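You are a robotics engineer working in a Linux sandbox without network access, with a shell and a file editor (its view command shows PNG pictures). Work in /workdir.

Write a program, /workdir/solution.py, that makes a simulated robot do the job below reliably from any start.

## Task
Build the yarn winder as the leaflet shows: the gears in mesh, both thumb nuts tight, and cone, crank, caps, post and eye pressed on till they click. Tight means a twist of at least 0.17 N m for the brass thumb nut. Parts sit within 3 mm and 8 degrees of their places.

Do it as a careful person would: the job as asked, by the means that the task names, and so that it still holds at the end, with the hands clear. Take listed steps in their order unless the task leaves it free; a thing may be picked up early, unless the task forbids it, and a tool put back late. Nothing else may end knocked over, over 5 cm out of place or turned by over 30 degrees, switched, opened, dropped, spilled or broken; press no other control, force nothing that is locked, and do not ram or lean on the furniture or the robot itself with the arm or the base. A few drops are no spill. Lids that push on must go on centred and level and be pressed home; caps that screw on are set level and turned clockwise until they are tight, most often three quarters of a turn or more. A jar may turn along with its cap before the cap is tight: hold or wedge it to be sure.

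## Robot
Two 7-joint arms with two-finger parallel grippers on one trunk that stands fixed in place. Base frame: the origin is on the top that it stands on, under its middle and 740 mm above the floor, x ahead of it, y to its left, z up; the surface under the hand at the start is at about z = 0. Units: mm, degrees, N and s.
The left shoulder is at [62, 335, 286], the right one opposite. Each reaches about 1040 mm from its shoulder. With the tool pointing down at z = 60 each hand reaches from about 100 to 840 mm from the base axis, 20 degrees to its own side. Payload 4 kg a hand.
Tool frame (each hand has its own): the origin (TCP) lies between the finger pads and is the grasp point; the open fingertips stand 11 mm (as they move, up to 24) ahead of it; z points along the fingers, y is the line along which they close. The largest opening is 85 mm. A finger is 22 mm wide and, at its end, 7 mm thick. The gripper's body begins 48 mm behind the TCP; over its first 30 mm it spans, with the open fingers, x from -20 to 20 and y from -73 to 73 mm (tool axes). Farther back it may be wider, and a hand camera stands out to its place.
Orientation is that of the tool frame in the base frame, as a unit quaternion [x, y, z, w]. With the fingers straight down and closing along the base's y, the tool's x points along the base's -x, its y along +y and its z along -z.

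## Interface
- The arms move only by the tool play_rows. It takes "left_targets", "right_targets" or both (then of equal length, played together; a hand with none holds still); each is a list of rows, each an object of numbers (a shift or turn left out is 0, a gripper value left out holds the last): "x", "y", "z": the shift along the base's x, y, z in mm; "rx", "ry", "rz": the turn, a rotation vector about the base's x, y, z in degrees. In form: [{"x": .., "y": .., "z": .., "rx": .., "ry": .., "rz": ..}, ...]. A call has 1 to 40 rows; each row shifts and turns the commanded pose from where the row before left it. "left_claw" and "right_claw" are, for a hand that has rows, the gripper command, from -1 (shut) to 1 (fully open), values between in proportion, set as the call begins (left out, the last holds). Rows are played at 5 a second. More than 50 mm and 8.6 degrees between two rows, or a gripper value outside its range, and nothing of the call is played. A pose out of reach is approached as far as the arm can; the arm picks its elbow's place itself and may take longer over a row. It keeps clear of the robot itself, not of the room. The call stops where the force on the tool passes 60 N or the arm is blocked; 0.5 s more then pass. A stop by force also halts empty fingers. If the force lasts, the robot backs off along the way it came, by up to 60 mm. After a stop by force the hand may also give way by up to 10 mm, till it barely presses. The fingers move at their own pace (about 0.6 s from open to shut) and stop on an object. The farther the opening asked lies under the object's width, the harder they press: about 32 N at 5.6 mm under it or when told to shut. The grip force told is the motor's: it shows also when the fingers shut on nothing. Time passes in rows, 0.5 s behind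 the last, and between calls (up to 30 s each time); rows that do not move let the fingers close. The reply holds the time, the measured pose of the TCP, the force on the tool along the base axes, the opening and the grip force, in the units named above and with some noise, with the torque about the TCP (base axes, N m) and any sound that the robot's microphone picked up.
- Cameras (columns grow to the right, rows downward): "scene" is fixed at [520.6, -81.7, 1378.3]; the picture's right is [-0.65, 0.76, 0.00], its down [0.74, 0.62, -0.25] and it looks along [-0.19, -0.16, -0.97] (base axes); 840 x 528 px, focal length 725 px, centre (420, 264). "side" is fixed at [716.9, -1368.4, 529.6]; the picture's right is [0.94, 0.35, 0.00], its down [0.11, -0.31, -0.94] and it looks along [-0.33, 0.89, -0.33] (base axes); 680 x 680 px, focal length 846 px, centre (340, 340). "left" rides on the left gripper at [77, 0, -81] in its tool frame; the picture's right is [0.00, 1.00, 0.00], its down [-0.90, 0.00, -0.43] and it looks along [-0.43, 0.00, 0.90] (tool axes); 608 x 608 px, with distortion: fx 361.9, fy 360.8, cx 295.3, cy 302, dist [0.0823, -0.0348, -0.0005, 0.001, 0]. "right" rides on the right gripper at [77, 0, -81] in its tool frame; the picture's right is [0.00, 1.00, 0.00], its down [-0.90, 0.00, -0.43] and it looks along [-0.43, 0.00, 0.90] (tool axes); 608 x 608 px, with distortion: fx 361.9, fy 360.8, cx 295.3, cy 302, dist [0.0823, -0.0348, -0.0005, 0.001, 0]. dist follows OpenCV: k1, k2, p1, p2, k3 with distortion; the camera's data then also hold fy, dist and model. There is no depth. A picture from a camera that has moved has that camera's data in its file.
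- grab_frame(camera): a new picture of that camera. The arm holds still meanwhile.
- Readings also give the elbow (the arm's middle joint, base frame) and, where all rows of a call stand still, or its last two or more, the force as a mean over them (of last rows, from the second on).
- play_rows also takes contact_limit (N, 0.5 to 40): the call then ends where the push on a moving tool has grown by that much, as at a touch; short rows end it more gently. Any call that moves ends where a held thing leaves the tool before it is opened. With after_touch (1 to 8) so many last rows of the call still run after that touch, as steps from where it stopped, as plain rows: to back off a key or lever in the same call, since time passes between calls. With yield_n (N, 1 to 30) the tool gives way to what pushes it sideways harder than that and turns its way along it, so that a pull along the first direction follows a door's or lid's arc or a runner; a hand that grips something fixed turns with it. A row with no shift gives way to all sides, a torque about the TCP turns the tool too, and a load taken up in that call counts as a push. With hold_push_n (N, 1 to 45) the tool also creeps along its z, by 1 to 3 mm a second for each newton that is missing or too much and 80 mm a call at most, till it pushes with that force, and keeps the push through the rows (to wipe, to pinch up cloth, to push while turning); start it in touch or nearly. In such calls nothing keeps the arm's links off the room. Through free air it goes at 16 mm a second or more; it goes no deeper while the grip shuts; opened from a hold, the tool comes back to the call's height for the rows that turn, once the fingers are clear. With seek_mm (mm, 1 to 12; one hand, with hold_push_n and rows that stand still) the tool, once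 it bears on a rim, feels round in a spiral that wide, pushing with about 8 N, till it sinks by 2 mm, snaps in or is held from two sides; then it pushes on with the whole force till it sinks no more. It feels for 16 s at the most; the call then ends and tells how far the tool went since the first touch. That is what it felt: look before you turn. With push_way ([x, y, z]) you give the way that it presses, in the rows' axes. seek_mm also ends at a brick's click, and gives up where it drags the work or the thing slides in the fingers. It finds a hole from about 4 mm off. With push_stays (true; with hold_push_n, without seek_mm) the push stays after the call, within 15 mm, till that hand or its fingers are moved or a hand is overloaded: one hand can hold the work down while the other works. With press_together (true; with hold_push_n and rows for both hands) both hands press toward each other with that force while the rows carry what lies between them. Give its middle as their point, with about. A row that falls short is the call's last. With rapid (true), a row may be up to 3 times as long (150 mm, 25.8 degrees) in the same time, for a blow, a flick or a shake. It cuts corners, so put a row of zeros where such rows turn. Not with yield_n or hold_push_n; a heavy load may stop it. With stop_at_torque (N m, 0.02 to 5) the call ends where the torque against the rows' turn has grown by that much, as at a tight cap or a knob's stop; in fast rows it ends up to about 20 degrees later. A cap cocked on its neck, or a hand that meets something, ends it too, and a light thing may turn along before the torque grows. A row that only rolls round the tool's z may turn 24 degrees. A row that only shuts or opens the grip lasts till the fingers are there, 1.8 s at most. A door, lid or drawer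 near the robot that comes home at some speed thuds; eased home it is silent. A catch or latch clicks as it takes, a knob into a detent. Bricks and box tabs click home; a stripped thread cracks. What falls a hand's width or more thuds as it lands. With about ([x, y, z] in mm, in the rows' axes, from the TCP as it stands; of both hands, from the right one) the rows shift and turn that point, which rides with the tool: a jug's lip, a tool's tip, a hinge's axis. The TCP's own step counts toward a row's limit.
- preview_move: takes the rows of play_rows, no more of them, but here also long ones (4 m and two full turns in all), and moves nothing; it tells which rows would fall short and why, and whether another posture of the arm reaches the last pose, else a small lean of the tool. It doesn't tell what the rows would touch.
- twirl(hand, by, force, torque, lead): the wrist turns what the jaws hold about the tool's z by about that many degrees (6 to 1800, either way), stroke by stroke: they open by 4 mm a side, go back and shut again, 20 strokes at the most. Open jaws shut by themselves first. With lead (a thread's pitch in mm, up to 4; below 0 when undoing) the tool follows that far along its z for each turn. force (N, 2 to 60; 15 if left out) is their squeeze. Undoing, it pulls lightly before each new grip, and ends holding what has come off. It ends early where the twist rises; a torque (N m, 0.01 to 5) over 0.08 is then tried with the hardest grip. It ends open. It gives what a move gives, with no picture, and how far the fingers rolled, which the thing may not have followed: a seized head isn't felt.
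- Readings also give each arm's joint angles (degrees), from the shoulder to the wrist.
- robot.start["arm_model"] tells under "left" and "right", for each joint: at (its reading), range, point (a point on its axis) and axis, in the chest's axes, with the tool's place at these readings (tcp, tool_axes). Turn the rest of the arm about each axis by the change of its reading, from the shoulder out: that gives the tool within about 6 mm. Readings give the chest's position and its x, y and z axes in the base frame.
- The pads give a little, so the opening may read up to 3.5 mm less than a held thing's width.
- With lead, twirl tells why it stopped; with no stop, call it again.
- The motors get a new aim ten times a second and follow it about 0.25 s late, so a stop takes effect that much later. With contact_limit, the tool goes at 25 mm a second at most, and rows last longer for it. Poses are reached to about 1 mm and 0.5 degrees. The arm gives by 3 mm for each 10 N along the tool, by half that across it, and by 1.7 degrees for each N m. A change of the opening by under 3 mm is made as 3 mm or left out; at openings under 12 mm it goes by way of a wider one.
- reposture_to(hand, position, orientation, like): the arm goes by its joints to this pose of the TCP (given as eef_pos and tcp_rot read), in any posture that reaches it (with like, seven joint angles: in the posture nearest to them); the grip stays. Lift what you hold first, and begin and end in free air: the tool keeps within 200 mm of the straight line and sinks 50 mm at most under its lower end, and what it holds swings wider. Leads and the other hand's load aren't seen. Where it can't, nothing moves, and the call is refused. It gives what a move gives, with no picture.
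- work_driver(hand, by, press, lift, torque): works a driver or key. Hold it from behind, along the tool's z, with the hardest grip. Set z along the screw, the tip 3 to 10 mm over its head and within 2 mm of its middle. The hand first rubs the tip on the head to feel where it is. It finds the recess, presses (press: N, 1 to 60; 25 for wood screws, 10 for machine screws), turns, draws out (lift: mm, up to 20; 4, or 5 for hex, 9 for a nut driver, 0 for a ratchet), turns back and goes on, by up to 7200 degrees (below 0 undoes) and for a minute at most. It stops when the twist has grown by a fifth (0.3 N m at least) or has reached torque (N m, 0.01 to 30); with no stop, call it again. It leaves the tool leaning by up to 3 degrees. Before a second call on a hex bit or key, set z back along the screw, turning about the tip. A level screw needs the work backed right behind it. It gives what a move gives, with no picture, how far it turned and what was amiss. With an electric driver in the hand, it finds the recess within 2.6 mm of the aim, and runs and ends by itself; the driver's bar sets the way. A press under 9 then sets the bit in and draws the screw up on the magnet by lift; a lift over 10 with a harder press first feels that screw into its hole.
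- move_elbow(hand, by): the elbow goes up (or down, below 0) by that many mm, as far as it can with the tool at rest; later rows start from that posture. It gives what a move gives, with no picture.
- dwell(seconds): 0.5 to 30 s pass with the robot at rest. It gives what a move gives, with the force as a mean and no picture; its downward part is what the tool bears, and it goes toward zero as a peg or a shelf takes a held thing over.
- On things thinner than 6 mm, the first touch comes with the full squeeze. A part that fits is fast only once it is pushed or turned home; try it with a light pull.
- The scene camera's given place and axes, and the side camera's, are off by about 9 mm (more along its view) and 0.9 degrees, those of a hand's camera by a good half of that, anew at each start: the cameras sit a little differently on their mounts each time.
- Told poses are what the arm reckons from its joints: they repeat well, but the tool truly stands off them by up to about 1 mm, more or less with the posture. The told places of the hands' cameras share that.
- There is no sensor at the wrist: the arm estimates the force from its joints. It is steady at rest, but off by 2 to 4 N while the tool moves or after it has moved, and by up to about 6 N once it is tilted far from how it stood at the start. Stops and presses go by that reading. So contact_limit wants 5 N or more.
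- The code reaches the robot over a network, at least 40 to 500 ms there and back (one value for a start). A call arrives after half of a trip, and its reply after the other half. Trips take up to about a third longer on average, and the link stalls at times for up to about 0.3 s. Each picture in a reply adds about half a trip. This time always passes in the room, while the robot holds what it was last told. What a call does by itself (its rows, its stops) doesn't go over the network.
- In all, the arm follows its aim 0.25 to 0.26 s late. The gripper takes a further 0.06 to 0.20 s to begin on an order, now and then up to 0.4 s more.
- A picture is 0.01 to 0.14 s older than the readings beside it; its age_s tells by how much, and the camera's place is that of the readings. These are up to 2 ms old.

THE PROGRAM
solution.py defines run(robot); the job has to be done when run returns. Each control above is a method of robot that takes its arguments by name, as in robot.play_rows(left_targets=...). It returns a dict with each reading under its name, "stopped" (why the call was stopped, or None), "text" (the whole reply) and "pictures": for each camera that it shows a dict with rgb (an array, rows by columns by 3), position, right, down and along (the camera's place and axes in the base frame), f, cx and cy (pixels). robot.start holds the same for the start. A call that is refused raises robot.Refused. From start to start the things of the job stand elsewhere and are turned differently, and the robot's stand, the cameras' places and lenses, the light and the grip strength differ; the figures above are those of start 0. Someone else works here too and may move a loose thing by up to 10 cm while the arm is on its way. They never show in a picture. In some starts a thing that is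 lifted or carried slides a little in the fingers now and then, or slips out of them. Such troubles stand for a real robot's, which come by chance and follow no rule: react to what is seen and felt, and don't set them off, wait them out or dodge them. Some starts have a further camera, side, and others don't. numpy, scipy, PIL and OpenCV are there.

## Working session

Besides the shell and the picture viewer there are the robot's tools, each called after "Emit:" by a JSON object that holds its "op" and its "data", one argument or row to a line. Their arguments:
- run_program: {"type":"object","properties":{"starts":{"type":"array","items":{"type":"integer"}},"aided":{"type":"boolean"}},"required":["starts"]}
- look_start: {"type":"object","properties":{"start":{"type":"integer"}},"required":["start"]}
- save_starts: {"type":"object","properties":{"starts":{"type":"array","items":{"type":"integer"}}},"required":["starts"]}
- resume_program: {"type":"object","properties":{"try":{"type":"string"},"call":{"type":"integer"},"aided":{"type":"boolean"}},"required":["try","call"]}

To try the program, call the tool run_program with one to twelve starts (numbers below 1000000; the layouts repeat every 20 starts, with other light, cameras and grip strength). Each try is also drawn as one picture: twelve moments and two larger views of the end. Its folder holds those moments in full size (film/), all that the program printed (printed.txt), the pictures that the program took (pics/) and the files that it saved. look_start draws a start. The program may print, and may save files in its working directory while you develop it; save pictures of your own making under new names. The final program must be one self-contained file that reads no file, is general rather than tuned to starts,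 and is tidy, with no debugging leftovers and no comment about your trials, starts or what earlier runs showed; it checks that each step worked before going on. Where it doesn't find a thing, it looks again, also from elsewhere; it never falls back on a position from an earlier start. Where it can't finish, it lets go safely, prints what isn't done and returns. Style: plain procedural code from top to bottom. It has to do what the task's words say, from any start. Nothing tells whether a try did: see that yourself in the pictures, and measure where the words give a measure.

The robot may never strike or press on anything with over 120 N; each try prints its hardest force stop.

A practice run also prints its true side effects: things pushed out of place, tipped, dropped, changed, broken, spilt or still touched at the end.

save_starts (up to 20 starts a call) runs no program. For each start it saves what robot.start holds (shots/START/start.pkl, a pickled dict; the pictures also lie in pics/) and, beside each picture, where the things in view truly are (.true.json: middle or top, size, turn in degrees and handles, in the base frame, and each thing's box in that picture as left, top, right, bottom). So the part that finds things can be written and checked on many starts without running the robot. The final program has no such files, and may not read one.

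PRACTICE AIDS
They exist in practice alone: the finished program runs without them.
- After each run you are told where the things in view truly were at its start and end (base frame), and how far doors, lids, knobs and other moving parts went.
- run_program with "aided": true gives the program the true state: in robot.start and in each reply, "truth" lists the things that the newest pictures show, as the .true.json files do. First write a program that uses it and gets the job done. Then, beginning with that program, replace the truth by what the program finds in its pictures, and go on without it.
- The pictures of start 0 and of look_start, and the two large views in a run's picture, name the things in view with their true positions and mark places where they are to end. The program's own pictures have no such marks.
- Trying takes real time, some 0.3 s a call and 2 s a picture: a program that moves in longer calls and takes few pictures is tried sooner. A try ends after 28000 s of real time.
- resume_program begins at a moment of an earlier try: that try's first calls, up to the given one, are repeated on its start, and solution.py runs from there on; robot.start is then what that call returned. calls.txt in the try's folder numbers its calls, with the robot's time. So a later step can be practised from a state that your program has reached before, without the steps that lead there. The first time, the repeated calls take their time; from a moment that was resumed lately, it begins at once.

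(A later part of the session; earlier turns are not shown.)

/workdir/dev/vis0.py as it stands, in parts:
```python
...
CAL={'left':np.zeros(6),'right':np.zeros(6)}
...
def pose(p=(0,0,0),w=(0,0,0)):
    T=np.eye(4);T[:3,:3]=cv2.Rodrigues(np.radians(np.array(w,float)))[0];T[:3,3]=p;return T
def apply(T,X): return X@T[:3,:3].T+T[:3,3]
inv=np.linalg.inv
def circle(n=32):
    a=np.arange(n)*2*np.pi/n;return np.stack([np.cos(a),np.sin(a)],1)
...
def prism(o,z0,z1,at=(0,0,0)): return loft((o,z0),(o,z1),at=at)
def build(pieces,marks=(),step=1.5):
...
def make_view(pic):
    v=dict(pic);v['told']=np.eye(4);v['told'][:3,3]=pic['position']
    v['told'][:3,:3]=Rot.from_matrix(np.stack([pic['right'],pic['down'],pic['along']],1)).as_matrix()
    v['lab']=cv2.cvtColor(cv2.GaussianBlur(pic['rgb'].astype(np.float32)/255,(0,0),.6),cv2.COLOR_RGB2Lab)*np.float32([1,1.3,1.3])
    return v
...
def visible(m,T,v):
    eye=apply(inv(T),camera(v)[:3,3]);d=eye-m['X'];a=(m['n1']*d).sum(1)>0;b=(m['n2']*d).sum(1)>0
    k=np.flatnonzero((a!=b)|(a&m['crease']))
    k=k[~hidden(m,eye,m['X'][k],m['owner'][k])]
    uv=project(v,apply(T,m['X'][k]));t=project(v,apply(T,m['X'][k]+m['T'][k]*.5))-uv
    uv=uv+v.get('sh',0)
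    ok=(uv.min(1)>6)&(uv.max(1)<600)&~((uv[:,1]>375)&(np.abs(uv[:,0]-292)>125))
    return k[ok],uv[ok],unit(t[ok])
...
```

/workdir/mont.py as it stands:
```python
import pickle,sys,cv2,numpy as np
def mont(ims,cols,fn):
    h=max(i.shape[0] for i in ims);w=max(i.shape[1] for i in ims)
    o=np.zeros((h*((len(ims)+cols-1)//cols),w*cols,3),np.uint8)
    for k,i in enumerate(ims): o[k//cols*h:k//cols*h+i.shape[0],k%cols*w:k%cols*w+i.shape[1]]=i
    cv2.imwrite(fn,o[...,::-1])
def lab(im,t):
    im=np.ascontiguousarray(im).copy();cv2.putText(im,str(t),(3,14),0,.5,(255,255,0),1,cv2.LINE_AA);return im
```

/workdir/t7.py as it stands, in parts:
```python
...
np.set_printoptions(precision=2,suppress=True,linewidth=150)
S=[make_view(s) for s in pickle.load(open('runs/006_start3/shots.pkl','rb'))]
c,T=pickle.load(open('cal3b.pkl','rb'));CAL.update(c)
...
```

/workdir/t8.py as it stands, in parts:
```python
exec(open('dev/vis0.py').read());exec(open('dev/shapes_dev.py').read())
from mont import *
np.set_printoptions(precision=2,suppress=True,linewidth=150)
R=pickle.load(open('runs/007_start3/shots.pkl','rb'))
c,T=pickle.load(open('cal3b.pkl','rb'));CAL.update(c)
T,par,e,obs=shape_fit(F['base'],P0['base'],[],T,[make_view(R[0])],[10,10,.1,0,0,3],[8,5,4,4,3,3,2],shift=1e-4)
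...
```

View /workdir/v/a.png

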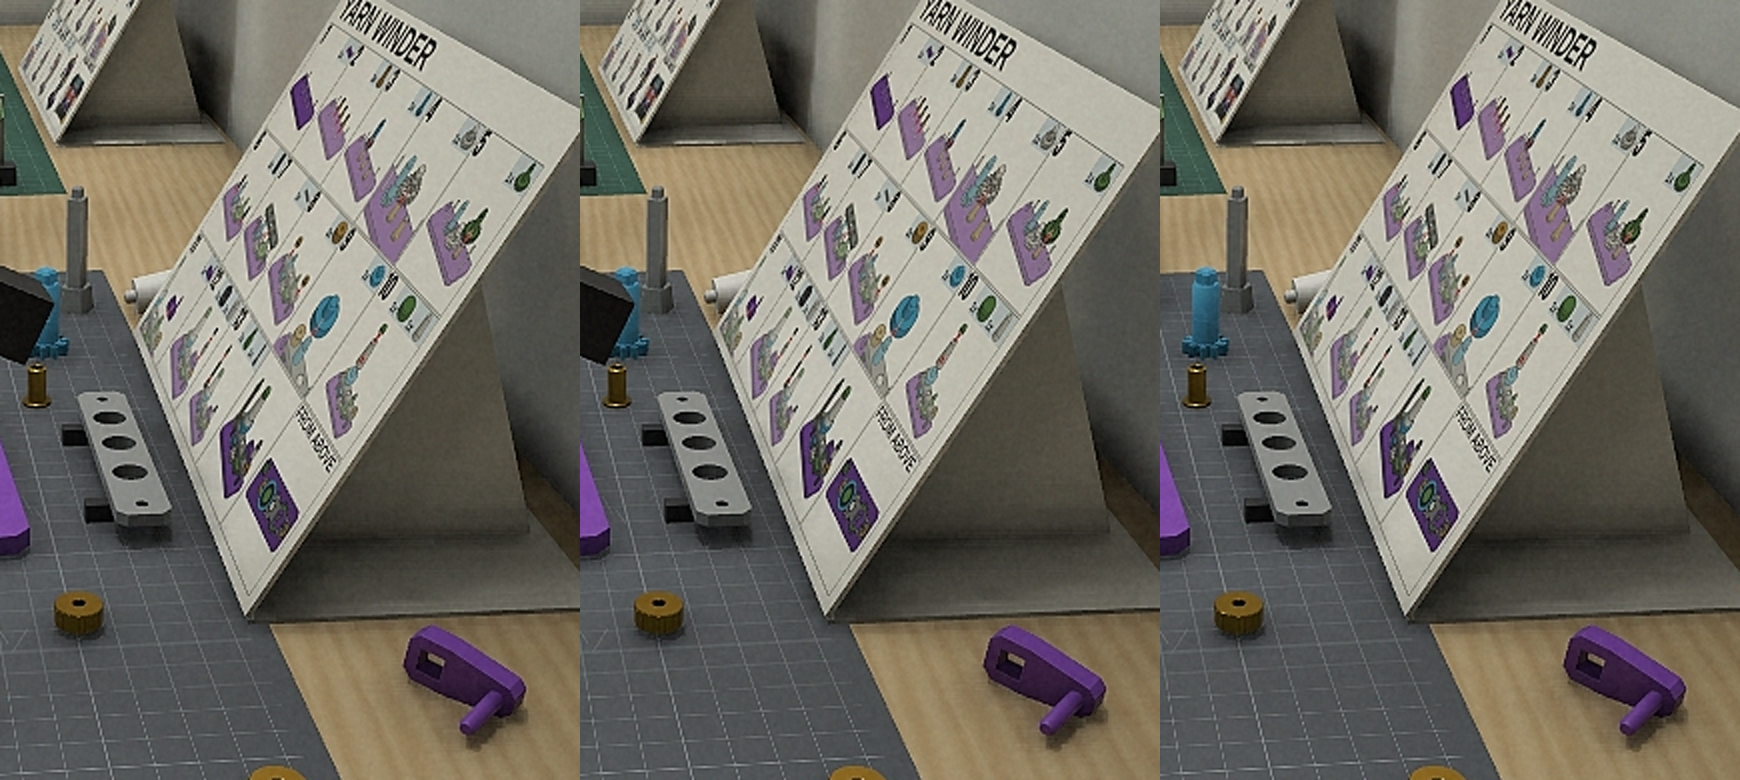

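```bash
cd /workdir; cat > t9.py <<'E'
exec(open('dev/vis0.py').read())
from mont import *
R=pickle.load(open('runs/007_start3/shots.pkl','rb'))
ims=[]
for r,yaw in zip(R[1:],(-90,-175,-175,-90)):
    if yaw==-175 and len(ims)==2: continue
    T=pose((300,-500,150),(0,0,yaw))@pose(w=(0,180,0))
    ax=1 if yaw==-90 else 0
    a,z=np.meshgrid(np.arange(-130,130,.45),np.arange(-330,50,.45))
    X=np.zeros(a.shape+(3,));X[...,ax]=a;X[...,2]=z
    d=apply(T,X)-r['position'];zz=d@r['along']
    im=cv2.remap(r['rgb'],np.float32(r['cx']+r['f']*(d@r['right'])/zz),np.float32(r['cy']+r['f']*(d@r['down'])/zz),cv2.INTER_CUBIC)
    im=np.uint8(255*(im/255.)**.6)
    for g in range(-120,121,20): cv2.line(im,(int((g+130)/.45),0),(int((g+130)/.45),900),(255,0,0) if g==0 else (0,150,255),1) if g%40==0 else 0;cv2.putText(im,str(g),(int((g+130)/.45)-12,835),0,.4,(255,255,0))
    for g in range(-320,41,40): cv2.line(im,(0,int((g+330)/.45)),(600,int((g+330)/.45)),(255,0,0) if g==0 else (0,150,255),1);cv2.putText(im,str(g),(0,int((g+330)/.45)),0,.4,(255,255,0))
    ims.append(im)
mont(ims,3,'v/a.png')
E
python3 t9.py
```

```text
(no output)
```

View /workdir/v/a.png

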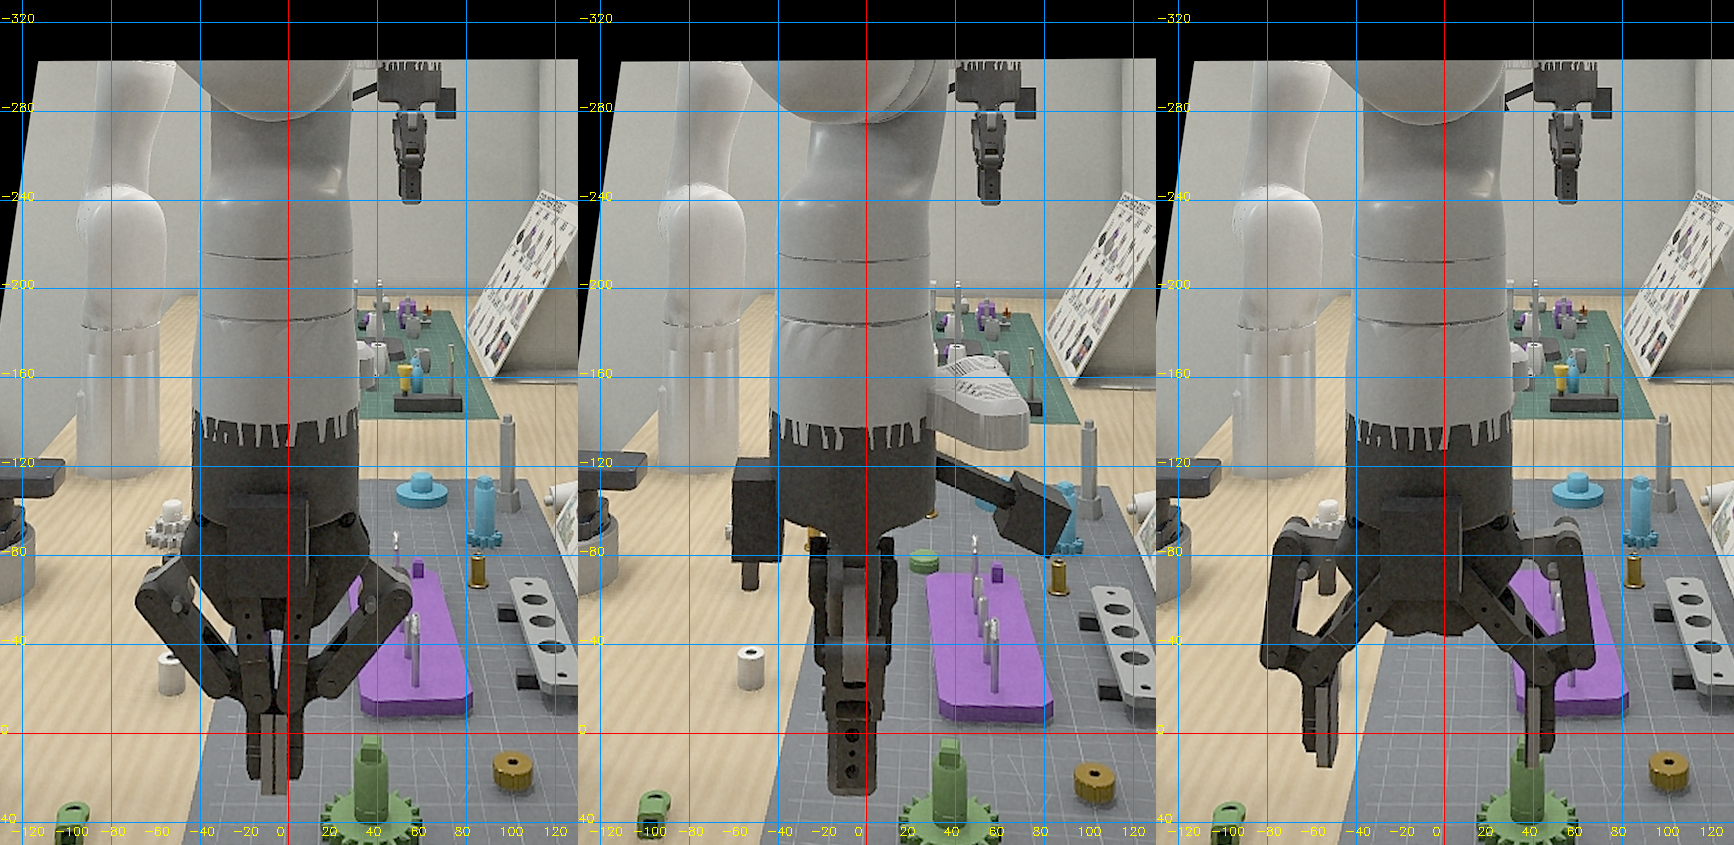

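```bash
cd /workdir; cat > t10.py <<'E'
exec(open('dev/vis0.py').read().replace("&~((uv[:,1]>375)&(np.abs(uv[:,0]-292)>125))",""));exec(open('dev/shapes_dev.py').read())
from mont import *
np.set_printoptions(precision=2,suppress=True,linewidth=150)
S=[make_view(s) for s in pickle.load(open('runs/006_start3/shots.pkl','rb'))]
S7=[make_view(pickle.load(open('runs/007_start3/shots.pkl','rb'))[0])]
c,T=pickle.load(open('cal3b.pkl','rb'));CAL.update(c)
def tip(w): return np.sqrt(57.5**2-(w/2-5.5)**2)-33
v=S[6];Tt=np.eye(4);Tt[:3,:3]=Rot.from_quat(v['q']).as_matrix();Tt[:3,3]=v['p'];print(inv(Tt)@v['told'])
MOUNT=pose((77,0,-81),(0,-25.5,0))@pose(w=(0,0,90));print(MOUNT)
def fing(w):
    def f(p):
        t=tip(w)+p['dz'];o=[]
        for s in(1,-1):
            q=np.array([[p['a'],t-p['L']],[p['a'],t-p['c']],[p['a']-p['c'],t],[p['c']-p['a'],t],[-p['a'],t-p['c']],[-p['a'],t-p['L']]])
            y=sorted([s*(w/2+p['dy']),s*(w/2+p['th'])])
            o.append(apply(pose(w=(90,0,0)),prism(q,-y[1],-y[0])))
        return o,[]
    return f
par=dict(a=11,L=37.5,c=1,dy=0,th=7,dz=0)
ims=[]
for v in (S[6],S7[0],S[37]):
    m=build(*fing(v['w'])(par));T=v['told']@inv(MOUNT);k,uv,t=visible(m,T,v)
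    im=cv2.resize(np.uint8(255*(v['rgb'][340:600]/255.)**.6),None,fx=3,fy=3,interpolation=cv2.INTER_CUBIC)
    for p in uv: cv2.circle(im,(int((p[0]+.5)*3),int((p[1]-340+.5)*3)),1,(255,0,0),-1)
    ims.append(im[50:680] if len(ims)!=1 else im[0:630])
mont(ims[:2],1,'v/a.png')
E
python3 t10.py
```

```text
[[ -0.    -0.9   -0.43  77.14]
 [  1.     0.    -0.    -0.21]
 [  0.    -0.43   0.9  -80.85]
 [  0.     0.     0.     1.  ]]
[[  0.    -0.9   -0.43  77.  ]
 [  1.     0.     0.     0.  ]
 [  0.    -0.43   0.9  -81.  ]
 [  0.     0.     0.     1.  ]]
```

View /workdir/v/a.png

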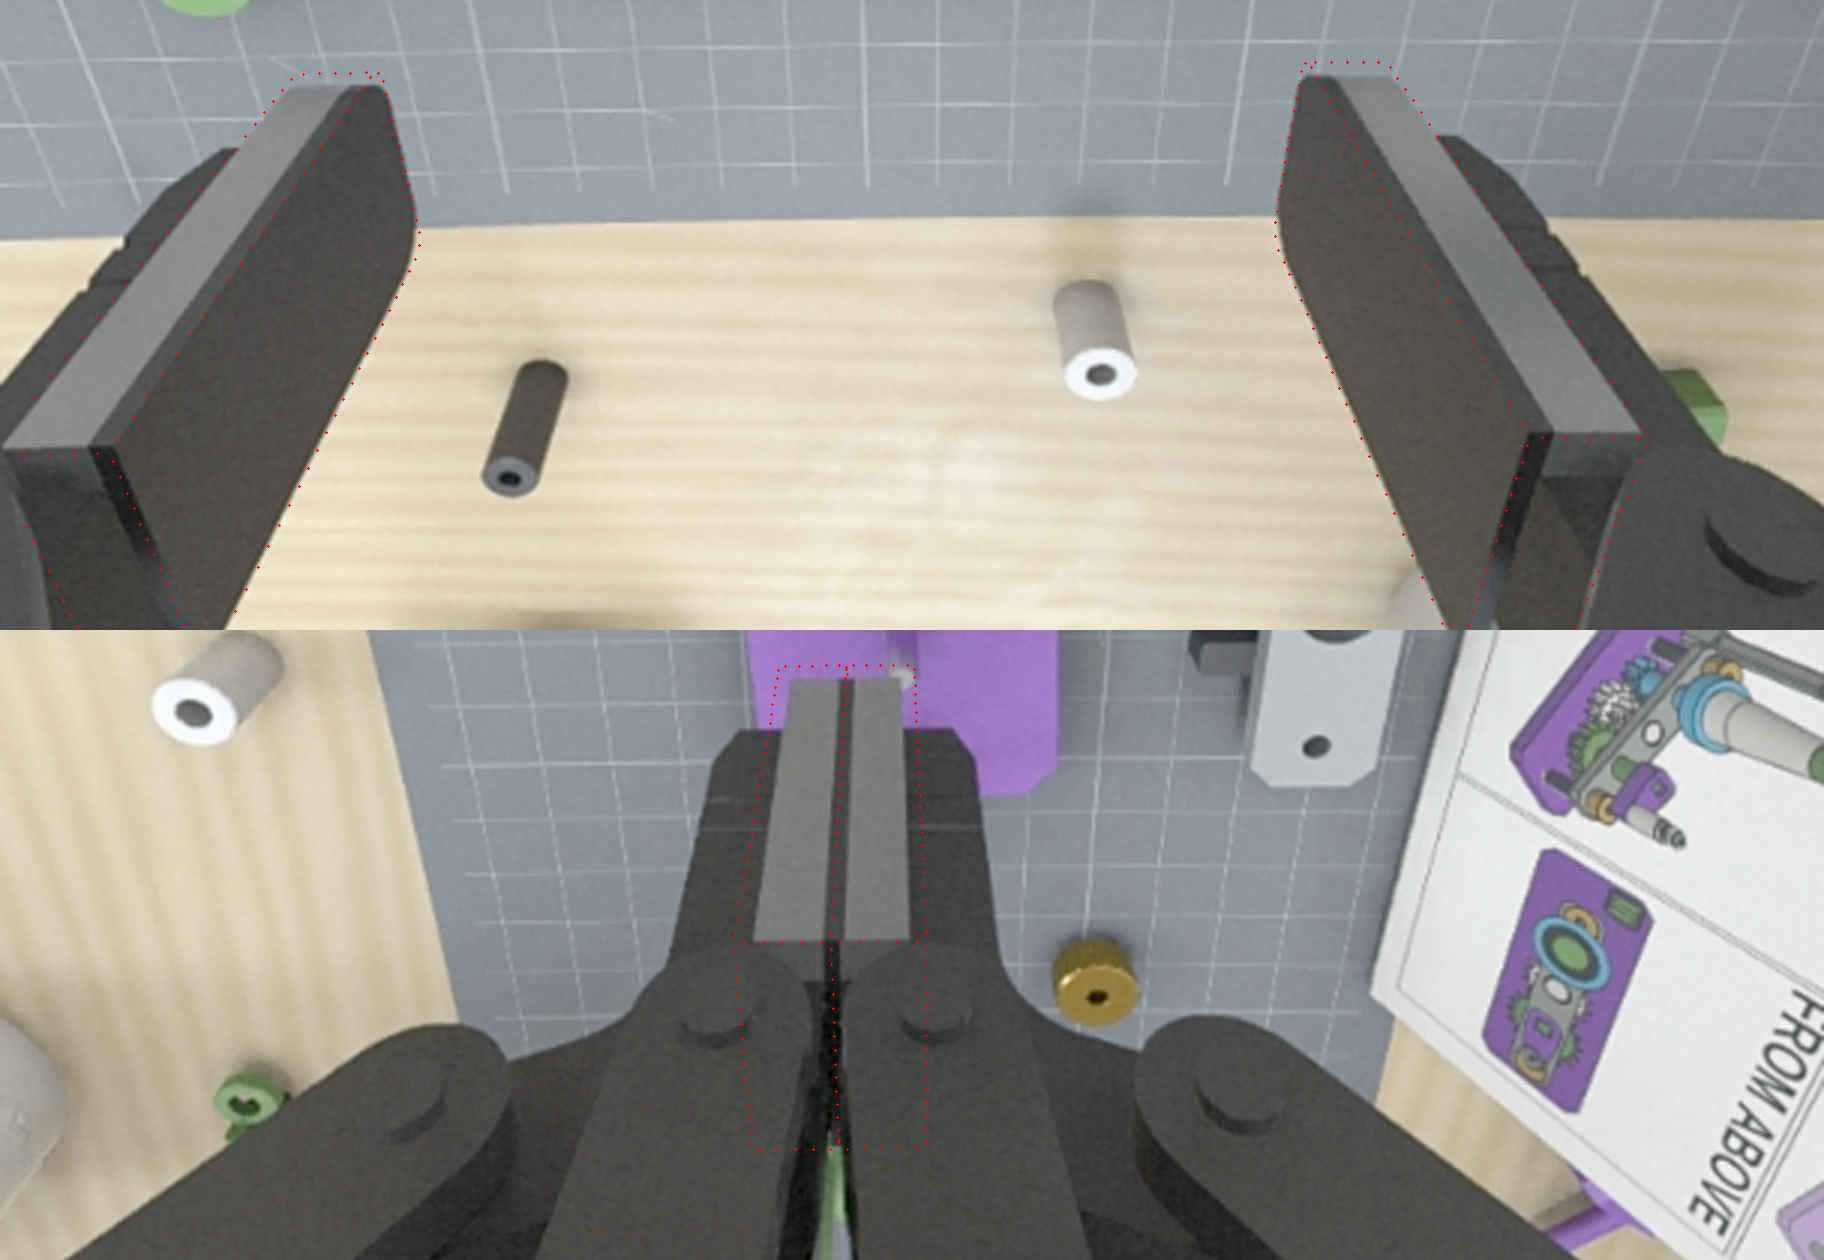

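```bash
cd /workdir
python3 - <<'E'
s=open('/workdir/dev/shapes_dev.py').read()+"\nP0['eye'].update(r=8,zc=22.5,ri=4,s=4.3)\n"
open('/workdir/dev/shapes_dev.py','w').write(s)
E
python3 t7.py eye | tail -1; python3 - <<'E'
import sys;sys.path.insert(0,'/workdir')
from mont import *
import glob
a=cv2.imread('/workdir/v/a.png')[:,:900,::-1]
fs=[f for f in sorted(glob.glob('/workdir/runs/003_start3/pics/*_right.png')) if '000_' not in f]
im=cv2.imread(fs[11])[...,::-1][:420][::-1,::-1]
b=cv2.resize(im[115:265,255:555],None,fx=3,fy=3,interpolation=cv2.INTER_CUBIC)
c=cv2.resize(im[110:260,40:340],None,fx=3,fy=3,interpolation=cv2.INTER_CUBIC)
cv2.imwrite('/workdir/v/a.png',np.vstack([a,b,c])[...,::-1])
E
```

```text
eye [-0.99  0.12  0.03] [ 171.21 -354.9     7.21] 171.3 {'a': 7.01, 'h': 14.61, 'r': 8.52, 'ri': 4.01, 'zc': 22.8, 't': 2.26, 's': 6.1} 0.3 0.75
```

View /workdir/v/a.png

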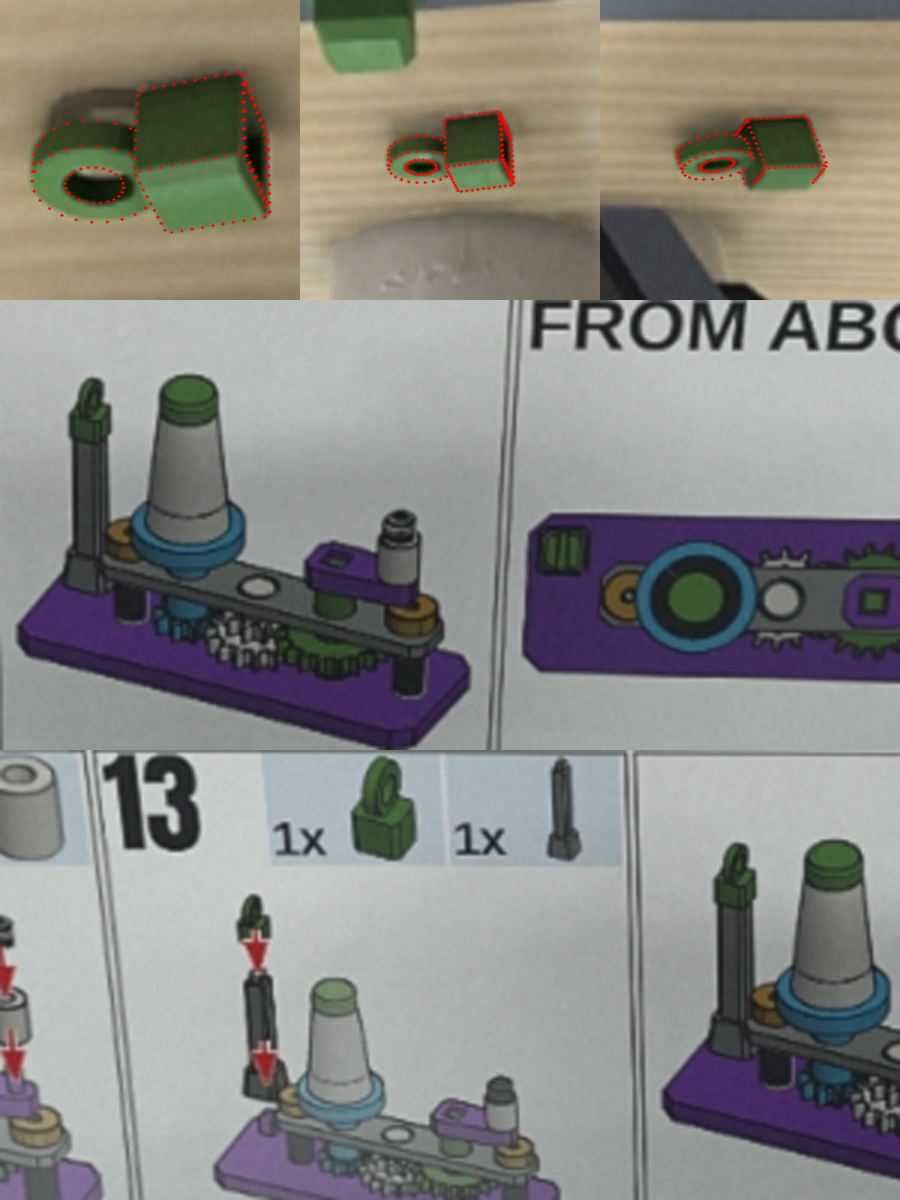

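```bash
cd /workdir; ls; ls dev; wc -l dev/*.py
```

```text
cal3.pkl
cal3b.pkl
dev
mont.py
pics
runs
shots
solution.py
start0
t1.py
t10.py
t2.py
t3.py
t4.py
t5.py
t6.py
t7.py
t8.py
t9.py
v
kin0.py
shapes_dev.py
vis0.py
x0.py
   50 dev/kin0.py
   67 dev/shapes_dev.py
  110 dev/vis0.py
   48 dev/x0.py
  275 total
```

```bash
cd /workdir; cat dev/kin0.py; cat dev/vis0.py
```

```text
import numpy as np
from scipy.spatial.transform import Rotation as Rot
ARM={}
def skew(w): return np.array([[0,-w[2],w[1]],[w[2],0,-w[0]],[-w[1],w[0],0]])
def load_arms(start):
    chest=np.array(start['chest position'])
    for h in('left','right'):
        m=start['arm_model'][h]
        a=ARM[h]=dict(at=np.array(m['at']),limit=np.array(m['range']),point=np.array(m['point'])+chest,axis=np.array(m['axis']),tcp=np.array(m['tcp'])+chest,tool=np.array(m['tool_axes']).T)
        a['axis']/=np.linalg.norm(a['axis'],axis=1)[:,None]
        P,A,R=forward(h,np.zeros((1,7)))
        a['sign']=np.sign(np.where(np.arange(7)%2,A[0,:,1],A[0,:,2]));a['tool0']=R[0]
        a['len']=np.diff(P[0,[1,3,5,7],2])
def forward(h,Q):
    a=ARM[h];n=len(Q);R=np.tile(np.eye(3),(n,1,1));t=np.zeros((n,3));P=[];A=[]
    d=np.radians(Q-a['at'])
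    for i in range(7):
        P.append(R@a['point'][i]+t);A.append(R@a['axis'][i])
        K=skew(a['axis'][i]);R=R@(np.eye(3)+np.sin(d[:,i,None,None])*K+(1-np.cos(d[:,i,None,None]))*(K@K))
        t=P[-1]-R@a['point'][i]
    P.append(R@a['tcp']+t)
    return np.stack(P,1),np.stack(A,1),R@a['tool']
def unit(v): return v/np.maximum(np.linalg.norm(v,axis=-1,keepdims=True),1e-9)
def zyz(M,flip):
    e=np.degrees(np.stack([np.arctan2(M[:,1,2],M[:,0,2]),np.arccos(np.clip(M[:,2,2],-1,1)),np.arctan2(M[:,2,1],-M[:,2,0])],1))
    return e*[1,-1,1]+[180,0,180] if flip else e
def polish(h,Q,p,R,n=4):
    for k in range(n+1):
        P,A,F=forward(h,Q)
        e=np.concatenate([p-P[:,7],300*Rot.from_matrix(R@F.transpose(0,2,1)).as_rotvec()],1)
        if k==n: break
        J=np.concatenate([np.cross(A,P[:,7:]-P[:,:7]),300*A],2)
        Q=Q+np.degrees(J@np.linalg.solve(J.transpose(0,2,1)@J+100*np.eye(6),e[...,None]))[...,0]
    return Q,np.linalg.norm(e,axis=1)
def postures(h,p,R):
    a=ARM[h];l1,l2,l3=a['len'];S=a['point'][0]*[1,1,0]+[0,0,a['point'][1,2]]
    v=p-R[:,2]*l3-S;d=np.linalg.norm(v)
    if not 235<d<l1+l2-3: return np.zeros((0,7))
    u=v/d;up=unit(np.array([0,0,1.])-u*u[2]);side=np.cross(u,up)
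    c=(l1*l1-l2*l2+d*d)/(2*d);f=np.radians([1,-20,20,-40,40,-60,60])[:,None]
    E=c*u+np.sqrt(l1*l1-c*c)*(np.cos(f)*up+np.sin(f)*side)
    y=unit(np.cross(E,v-E));U=np.stack([np.cross(y,unit(E)),y,unit(E)],2)
    F=np.stack([np.cross(y,unit(v-E)),y,unit(v-E)],2)
    bend=np.degrees(np.arccos(np.sum(unit(E)*unit(v-E),1)))[:,None]
    Wr=F.transpose(0,2,1)@R@a['tool0'].T
    Q=np.vstack([np.hstack([zyz(U,i),bend,zyz(Wr,j)]) for i in(0,1) for j in(0,1)])*a['sign']
    Q,e=polish(h,Q,p,R);Q=(Q+180)%360-180
    return Q[(e<2)&(margin(h,Q)>0)]
def margin(h,Q):
    L=ARM[h]['limit'];return np.minimum(Q-L[:,0],L[:,1]-Q).min(-1)
import numpy as np, cv2
from scipy.spatial.transform import Rotation as Rot
CAL={'left':np.zeros(6),'right':np.zeros(6)}
def unit(v): return v/np.maximum(np.linalg.norm(v,axis=-1,keepdims=True),1e-9)
def pose(p=(0,0,0),w=(0,0,0)):
    T=np.eye(4);T[:3,:3]=cv2.Rodrigues(np.radians(np.array(w,float)))[0];T[:3,3]=p;return T
def apply(T,X): return X@T[:3,:3].T+T[:3,3]
inv=np.linalg.inv
def circle(n=32):
    a=np.arange(n)*2*np.pi/n;return np.stack([np.cos(a),np.sin(a)],1)
def rect(a,b,c=0):
    if not c: return np.array([[a,-b],[a,b],[-a,b],[-a,-b]],float)
    return np.array([[a,c-b],[a,b-c],[a-c,b],[c-a,b],[-a,b-c],[-a,c-b],[c-a,-b],[a-c,-b]],float)
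def loft(*levels,at=(0,0,0)):
    return np.array([np.c_[o,np.full(len(o),z)] for o,z in levels])+at
def lathe(*rz,at=(0,0,0),n=32): return loft(*[(circle(n)*r,z) for r,z in rz],at=at)
def prism(o,z0,z1,at=(0,0,0)): return loft((o,z0),(o,z1),at=at)
def build(pieces,marks=(),step=1.5):
    V=[];E=[];planes=[];n0=0
    for k,p in enumerate(list(pieces)+list(marks)):
        K,N=p.shape[:2];idx=n0+np.arange(K*N).reshape(K,N);n0+=K*N;V.append(p.reshape(-1,3));nxt=np.roll(idx,-1,1)
        top=unit(np.cross(p[-1]-p[-1].mean(0),np.roll(p[-1],-1,0)-p[-1].mean(0)).sum(0))
        if K==1:
            E+=[(idx[0,i],nxt[0,i],top,top,True,-1) for i in range(N)];continue
        side=unit(np.cross(np.roll(p[:-1],-1,1)-p[:-1],p[1:]-p[:-1]))
        F=np.concatenate([np.tile(-top,(1,N,1)),side,np.tile(top,(1,N,1))])
        E+=[(idx[j,i],nxt[j,i],F[j,i],F[j+1,i],F[j,i]@F[j+1,i]<.85,k) for j in range(K) for i in range(N)]
        E+=[(idx[j,i],idx[j+1,i],side[j,i-1],side[j,i],side[j,i-1]@side[j,i]<.8,k) for j in range(K-1) for i in range(N)]
        n=np.vstack([side.reshape(-1,3),-top,top]);q=np.vstack([p[:-1].reshape(-1,3),p[0,0],p[-1,0]])
        planes.append(np.c_[n,-(n*q).sum(1)])
    V=np.vstack(V);i,j,n1,n2,crease,owner=map(np.array,zip(*E))
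    cnt=np.maximum(np.round(np.linalg.norm(V[j]-V[i],axis=1)/step),1).astype(int)
    e=np.repeat(np.arange(len(i)),cnt);t=np.concatenate([(np.arange(c)+.5)/c for c in cnt])[:,None]
    return dict(pieces=pieces,V=V,i=i[e],j=j[e],t=t,X=V[i[e]]*(1-t)+V[j[e]]*t,T=unit(V[j]-V[i])[e],n1=n1[e],n2=n2[e],crease=crease[e],owner=owner[e],
                planes=np.vstack(planes),first=np.cumsum([0]+[len(p) for p in planes[:-1]]))
def hidden(m,eye,X,owner=None):
    n,d=m['planes'][:,:3],m['planes'][:,3]
    a=X@n.T+d+.15;b=(n@eye+d+.15)-a
    s=-a/np.where(np.abs(b)<1e-9,1e-9,b)
    lo=np.maximum.reduceat(np.where(b<0,s,0),m['first'],1);hi=np.minimum.reduceat(np.where(b<0,1,s),m['first'],1)
    hit=np.maximum(lo,0)<np.minimum(hi,1)
    if owner is not None: hit&=owner[:,None]!=np.arange(hit.shape[1])
    return hit.any(1)
def make_view(pic):
    v=dict(pic);v['told']=np.eye(4);v['told'][:3,3]=pic['position']
    v['told'][:3,:3]=Rot.from_matrix(np.stack([pic['right'],pic['down'],pic['along']],1)).as_matrix()
    v['lab']=cv2.cvtColor(cv2.GaussianBlur(pic['rgb'].astype(np.float32)/255,(0,0),.6),cv2.COLOR_RGB2Lab)*np.float32([1,1.3,1.3])
    return v
def camera(v,cal=None):
    c=CAL[v['hand']] if cal is None else cal
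    return v['told']@pose(c[:3],c[3:])
def project(v,X,cal=None):
    C=camera(v,cal);d=(X-C[:3,3])@C[:3,:3];z=np.maximum(d[...,2],1);x=np.clip(d[...,0]/z,-1.3,1.3);y=np.clip(d[...,1]/z,-1.3,1.3)
    k1,k2,p1,p2,k3=v['dist'];r=x*x+y*y;g=1+r*(k1+r*(k2+r*k3))
    return np.stack([v['cx']+v['f']*(x*g+2*p1*x*y+p2*(r+2*x*x)),v['cy']+v['fy']*(y*g+p1*(r+2*y*y)+2*p2*x*y)],-1)
def rays(v,uv):
    K=np.array([[v['f'],0,v['cx']],[0,v['fy'],v['cy']],[0,0,1]])
    xy=cv2.undistortPoints(np.float64(uv).reshape(-1,1,2),K,v['dist'])[:,0];C=camera(v)
    return C[:3,3],np.c_[xy,np.ones(len(xy))]@C[:3,:3].T
def on_level(v,uv,z):
    c,d=rays(v,uv);return c+d*((z-c[2])/d[:,2:])
def visible(m,T,v):
    eye=apply(inv(T),camera(v)[:3,3]);d=eye-m['X'];a=(m['n1']*d).sum(1)>0;b=(m['n2']*d).sum(1)>0
    k=np.flatnonzero((a!=b)|(a&m['crease']))
    k=k[~hidden(m,eye,m['X'][k],m['owner'][k])]
    uv=project(v,apply(T,m['X'][k]));t=project(v,apply(T,m['X'][k]+m['T'][k]*.5))-uv
    uv=uv+v.get('sh',0)
    ok=(uv.min(1)>6)&(uv.max(1)<600)&~((uv[:,1]>375)&(np.abs(uv[:,0]-292)>125))
    return k[ok],uv[ok],unit(t[ok])
def sample(img,uv):
    uv=np.float32(uv);return cv2.remap(img,uv.reshape(len(uv),-1,2),None,cv2.INTER_LINEAR,borderMode=cv2.BORDER_REPLICATE).reshape(uv.shape[:-1]+img.shape[2:])
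def edges(v,uv,t,reach):
    n=t[:,::-1]*[1,-1];s=np.arange(-reach-1,reach+1.1,.5)
    f=sum(sample(v['lab'],uv[:,None]+s[:,None]*n[:,None]+t[:,None]*k) for k in(-1,0,1))/3
    g=np.linalg.norm(f[:,2:]-f[:,:-2],axis=2);s=s[1:-1]
    mid=g[:,1:-1];peak=(mid>=g[:,2:])&(mid>=g[:,:-2])
    k=np.argmax(peak*mid/(mid+6)*np.exp(-.5*(s[1:-1]/(.7*reach))**2),1)+1;r=np.arange(len(k))
    a,b,c=g[r,k-1],g[r,k],g[r,k+1]
    off=s[k]+.25*(a-c)/np.minimum(a-2*b+c,-1e-6)
    return n,off,peak[r,k-1]*b*b/(b*b+9)
def draw(m,T,v,zoom=4,half=45):
    k,uv,t=visible(m,T,v);c=np.round((uv.min(0)+uv.max(0))/2).astype(int) if len(uv) else np.array([300,300])
    M=np.float32([[zoom,0,(half-c[0])*zoom],[0,zoom,(half-c[1])*zoom]])
    im=cv2.warpAffine(v['rgb'],M,(int(2*half*zoom),int(2*half*zoom)),flags=cv2.INTER_CUBIC)
    for p in uv: cv2.circle(im,tuple(np.round(((p-c+half)*zoom)*16).astype(int)),14,(255,0,0),-1,cv2.LINE_AA,4)
    return im
def shape_fit(fn,par,free,T,views,sig,reaches,cal=False,shift=.15):
    """dev: fit pose, shape values and camera corrections together"""
    par=dict(par);hs=['left','right']
    for reach in reaches:
        m=build(*fn(par));obs=[]
        for v in views:
            k,uv,t=visible(m,T,v)
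            if len(k)<5: continue
            n,off,w=edges(v,uv,t,reach);obs.append((v,k,n,uv+n*off[:,None],w))
        def verts(p):
            a,b=fn(p);return np.vstack([q.reshape(-1,3) for q in list(a)+list(b)])
        def res(x):
            p=dict(par);p.update({f:par[f]+x[18+i] for i,f in enumerate(free)});V=verts(p)
            X=V[m['i']]*(1-m['t'])+V[m['j']]*m['t'];T2=T.copy();T2[:3,:3]=pose(w=x[3:6])[:3,:3]@T[:3,:3];T2[:3,3]+=x[:3]
            return np.concatenate([((project(v,apply(T2,X[k]),CAL[v['hand']]+x[6+6*hs.index(v['hand']):][:6])+v.get('sh',0)+x[18+len(free)+2*j:][:2]-q)*n).sum(1) for j,(v,k,n,q,w) in enumerate(obs)]),T2,p
        S=np.r_[sig,np.tile([5,5,5,.6,.6,.6],2)*(1 if cal else 1e-5),np.full(len(free),1.),np.full(2*len(obs),shift)];N=len(S)
        r0=res(np.zeros(N))[0];J=np.stack([(res(np.eye(N)[i]*.01)[0]-r0)/.01 if S[i]>1e-3 else r0*0 for i in range(N)],1);w0=np.concatenate([o[4] for o in obs]);x=np.zeros(N)
        for c in(1,.6,.35,.2,.2):
            w=w0/(1+((r0+J@x)/(c*reach))**2)**2
            x=np.linalg.solve(J.T@(J*w[:,None])+np.diag(1/np.maximum(S,1e-5)**2),-J.T@(w*r0))
        r,T,par=res(x)
        for j,o in enumerate(obs): o[0]['sh']=o[0].get('sh',0)+x[18+len(free)+2*j:][:2]
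        for i,h in enumerate(hs): CAL[h]=CAL[h]+x[6+6*i:12+6*i]
    return T,par,np.median(np.abs(r[w0>.5])),obs
```

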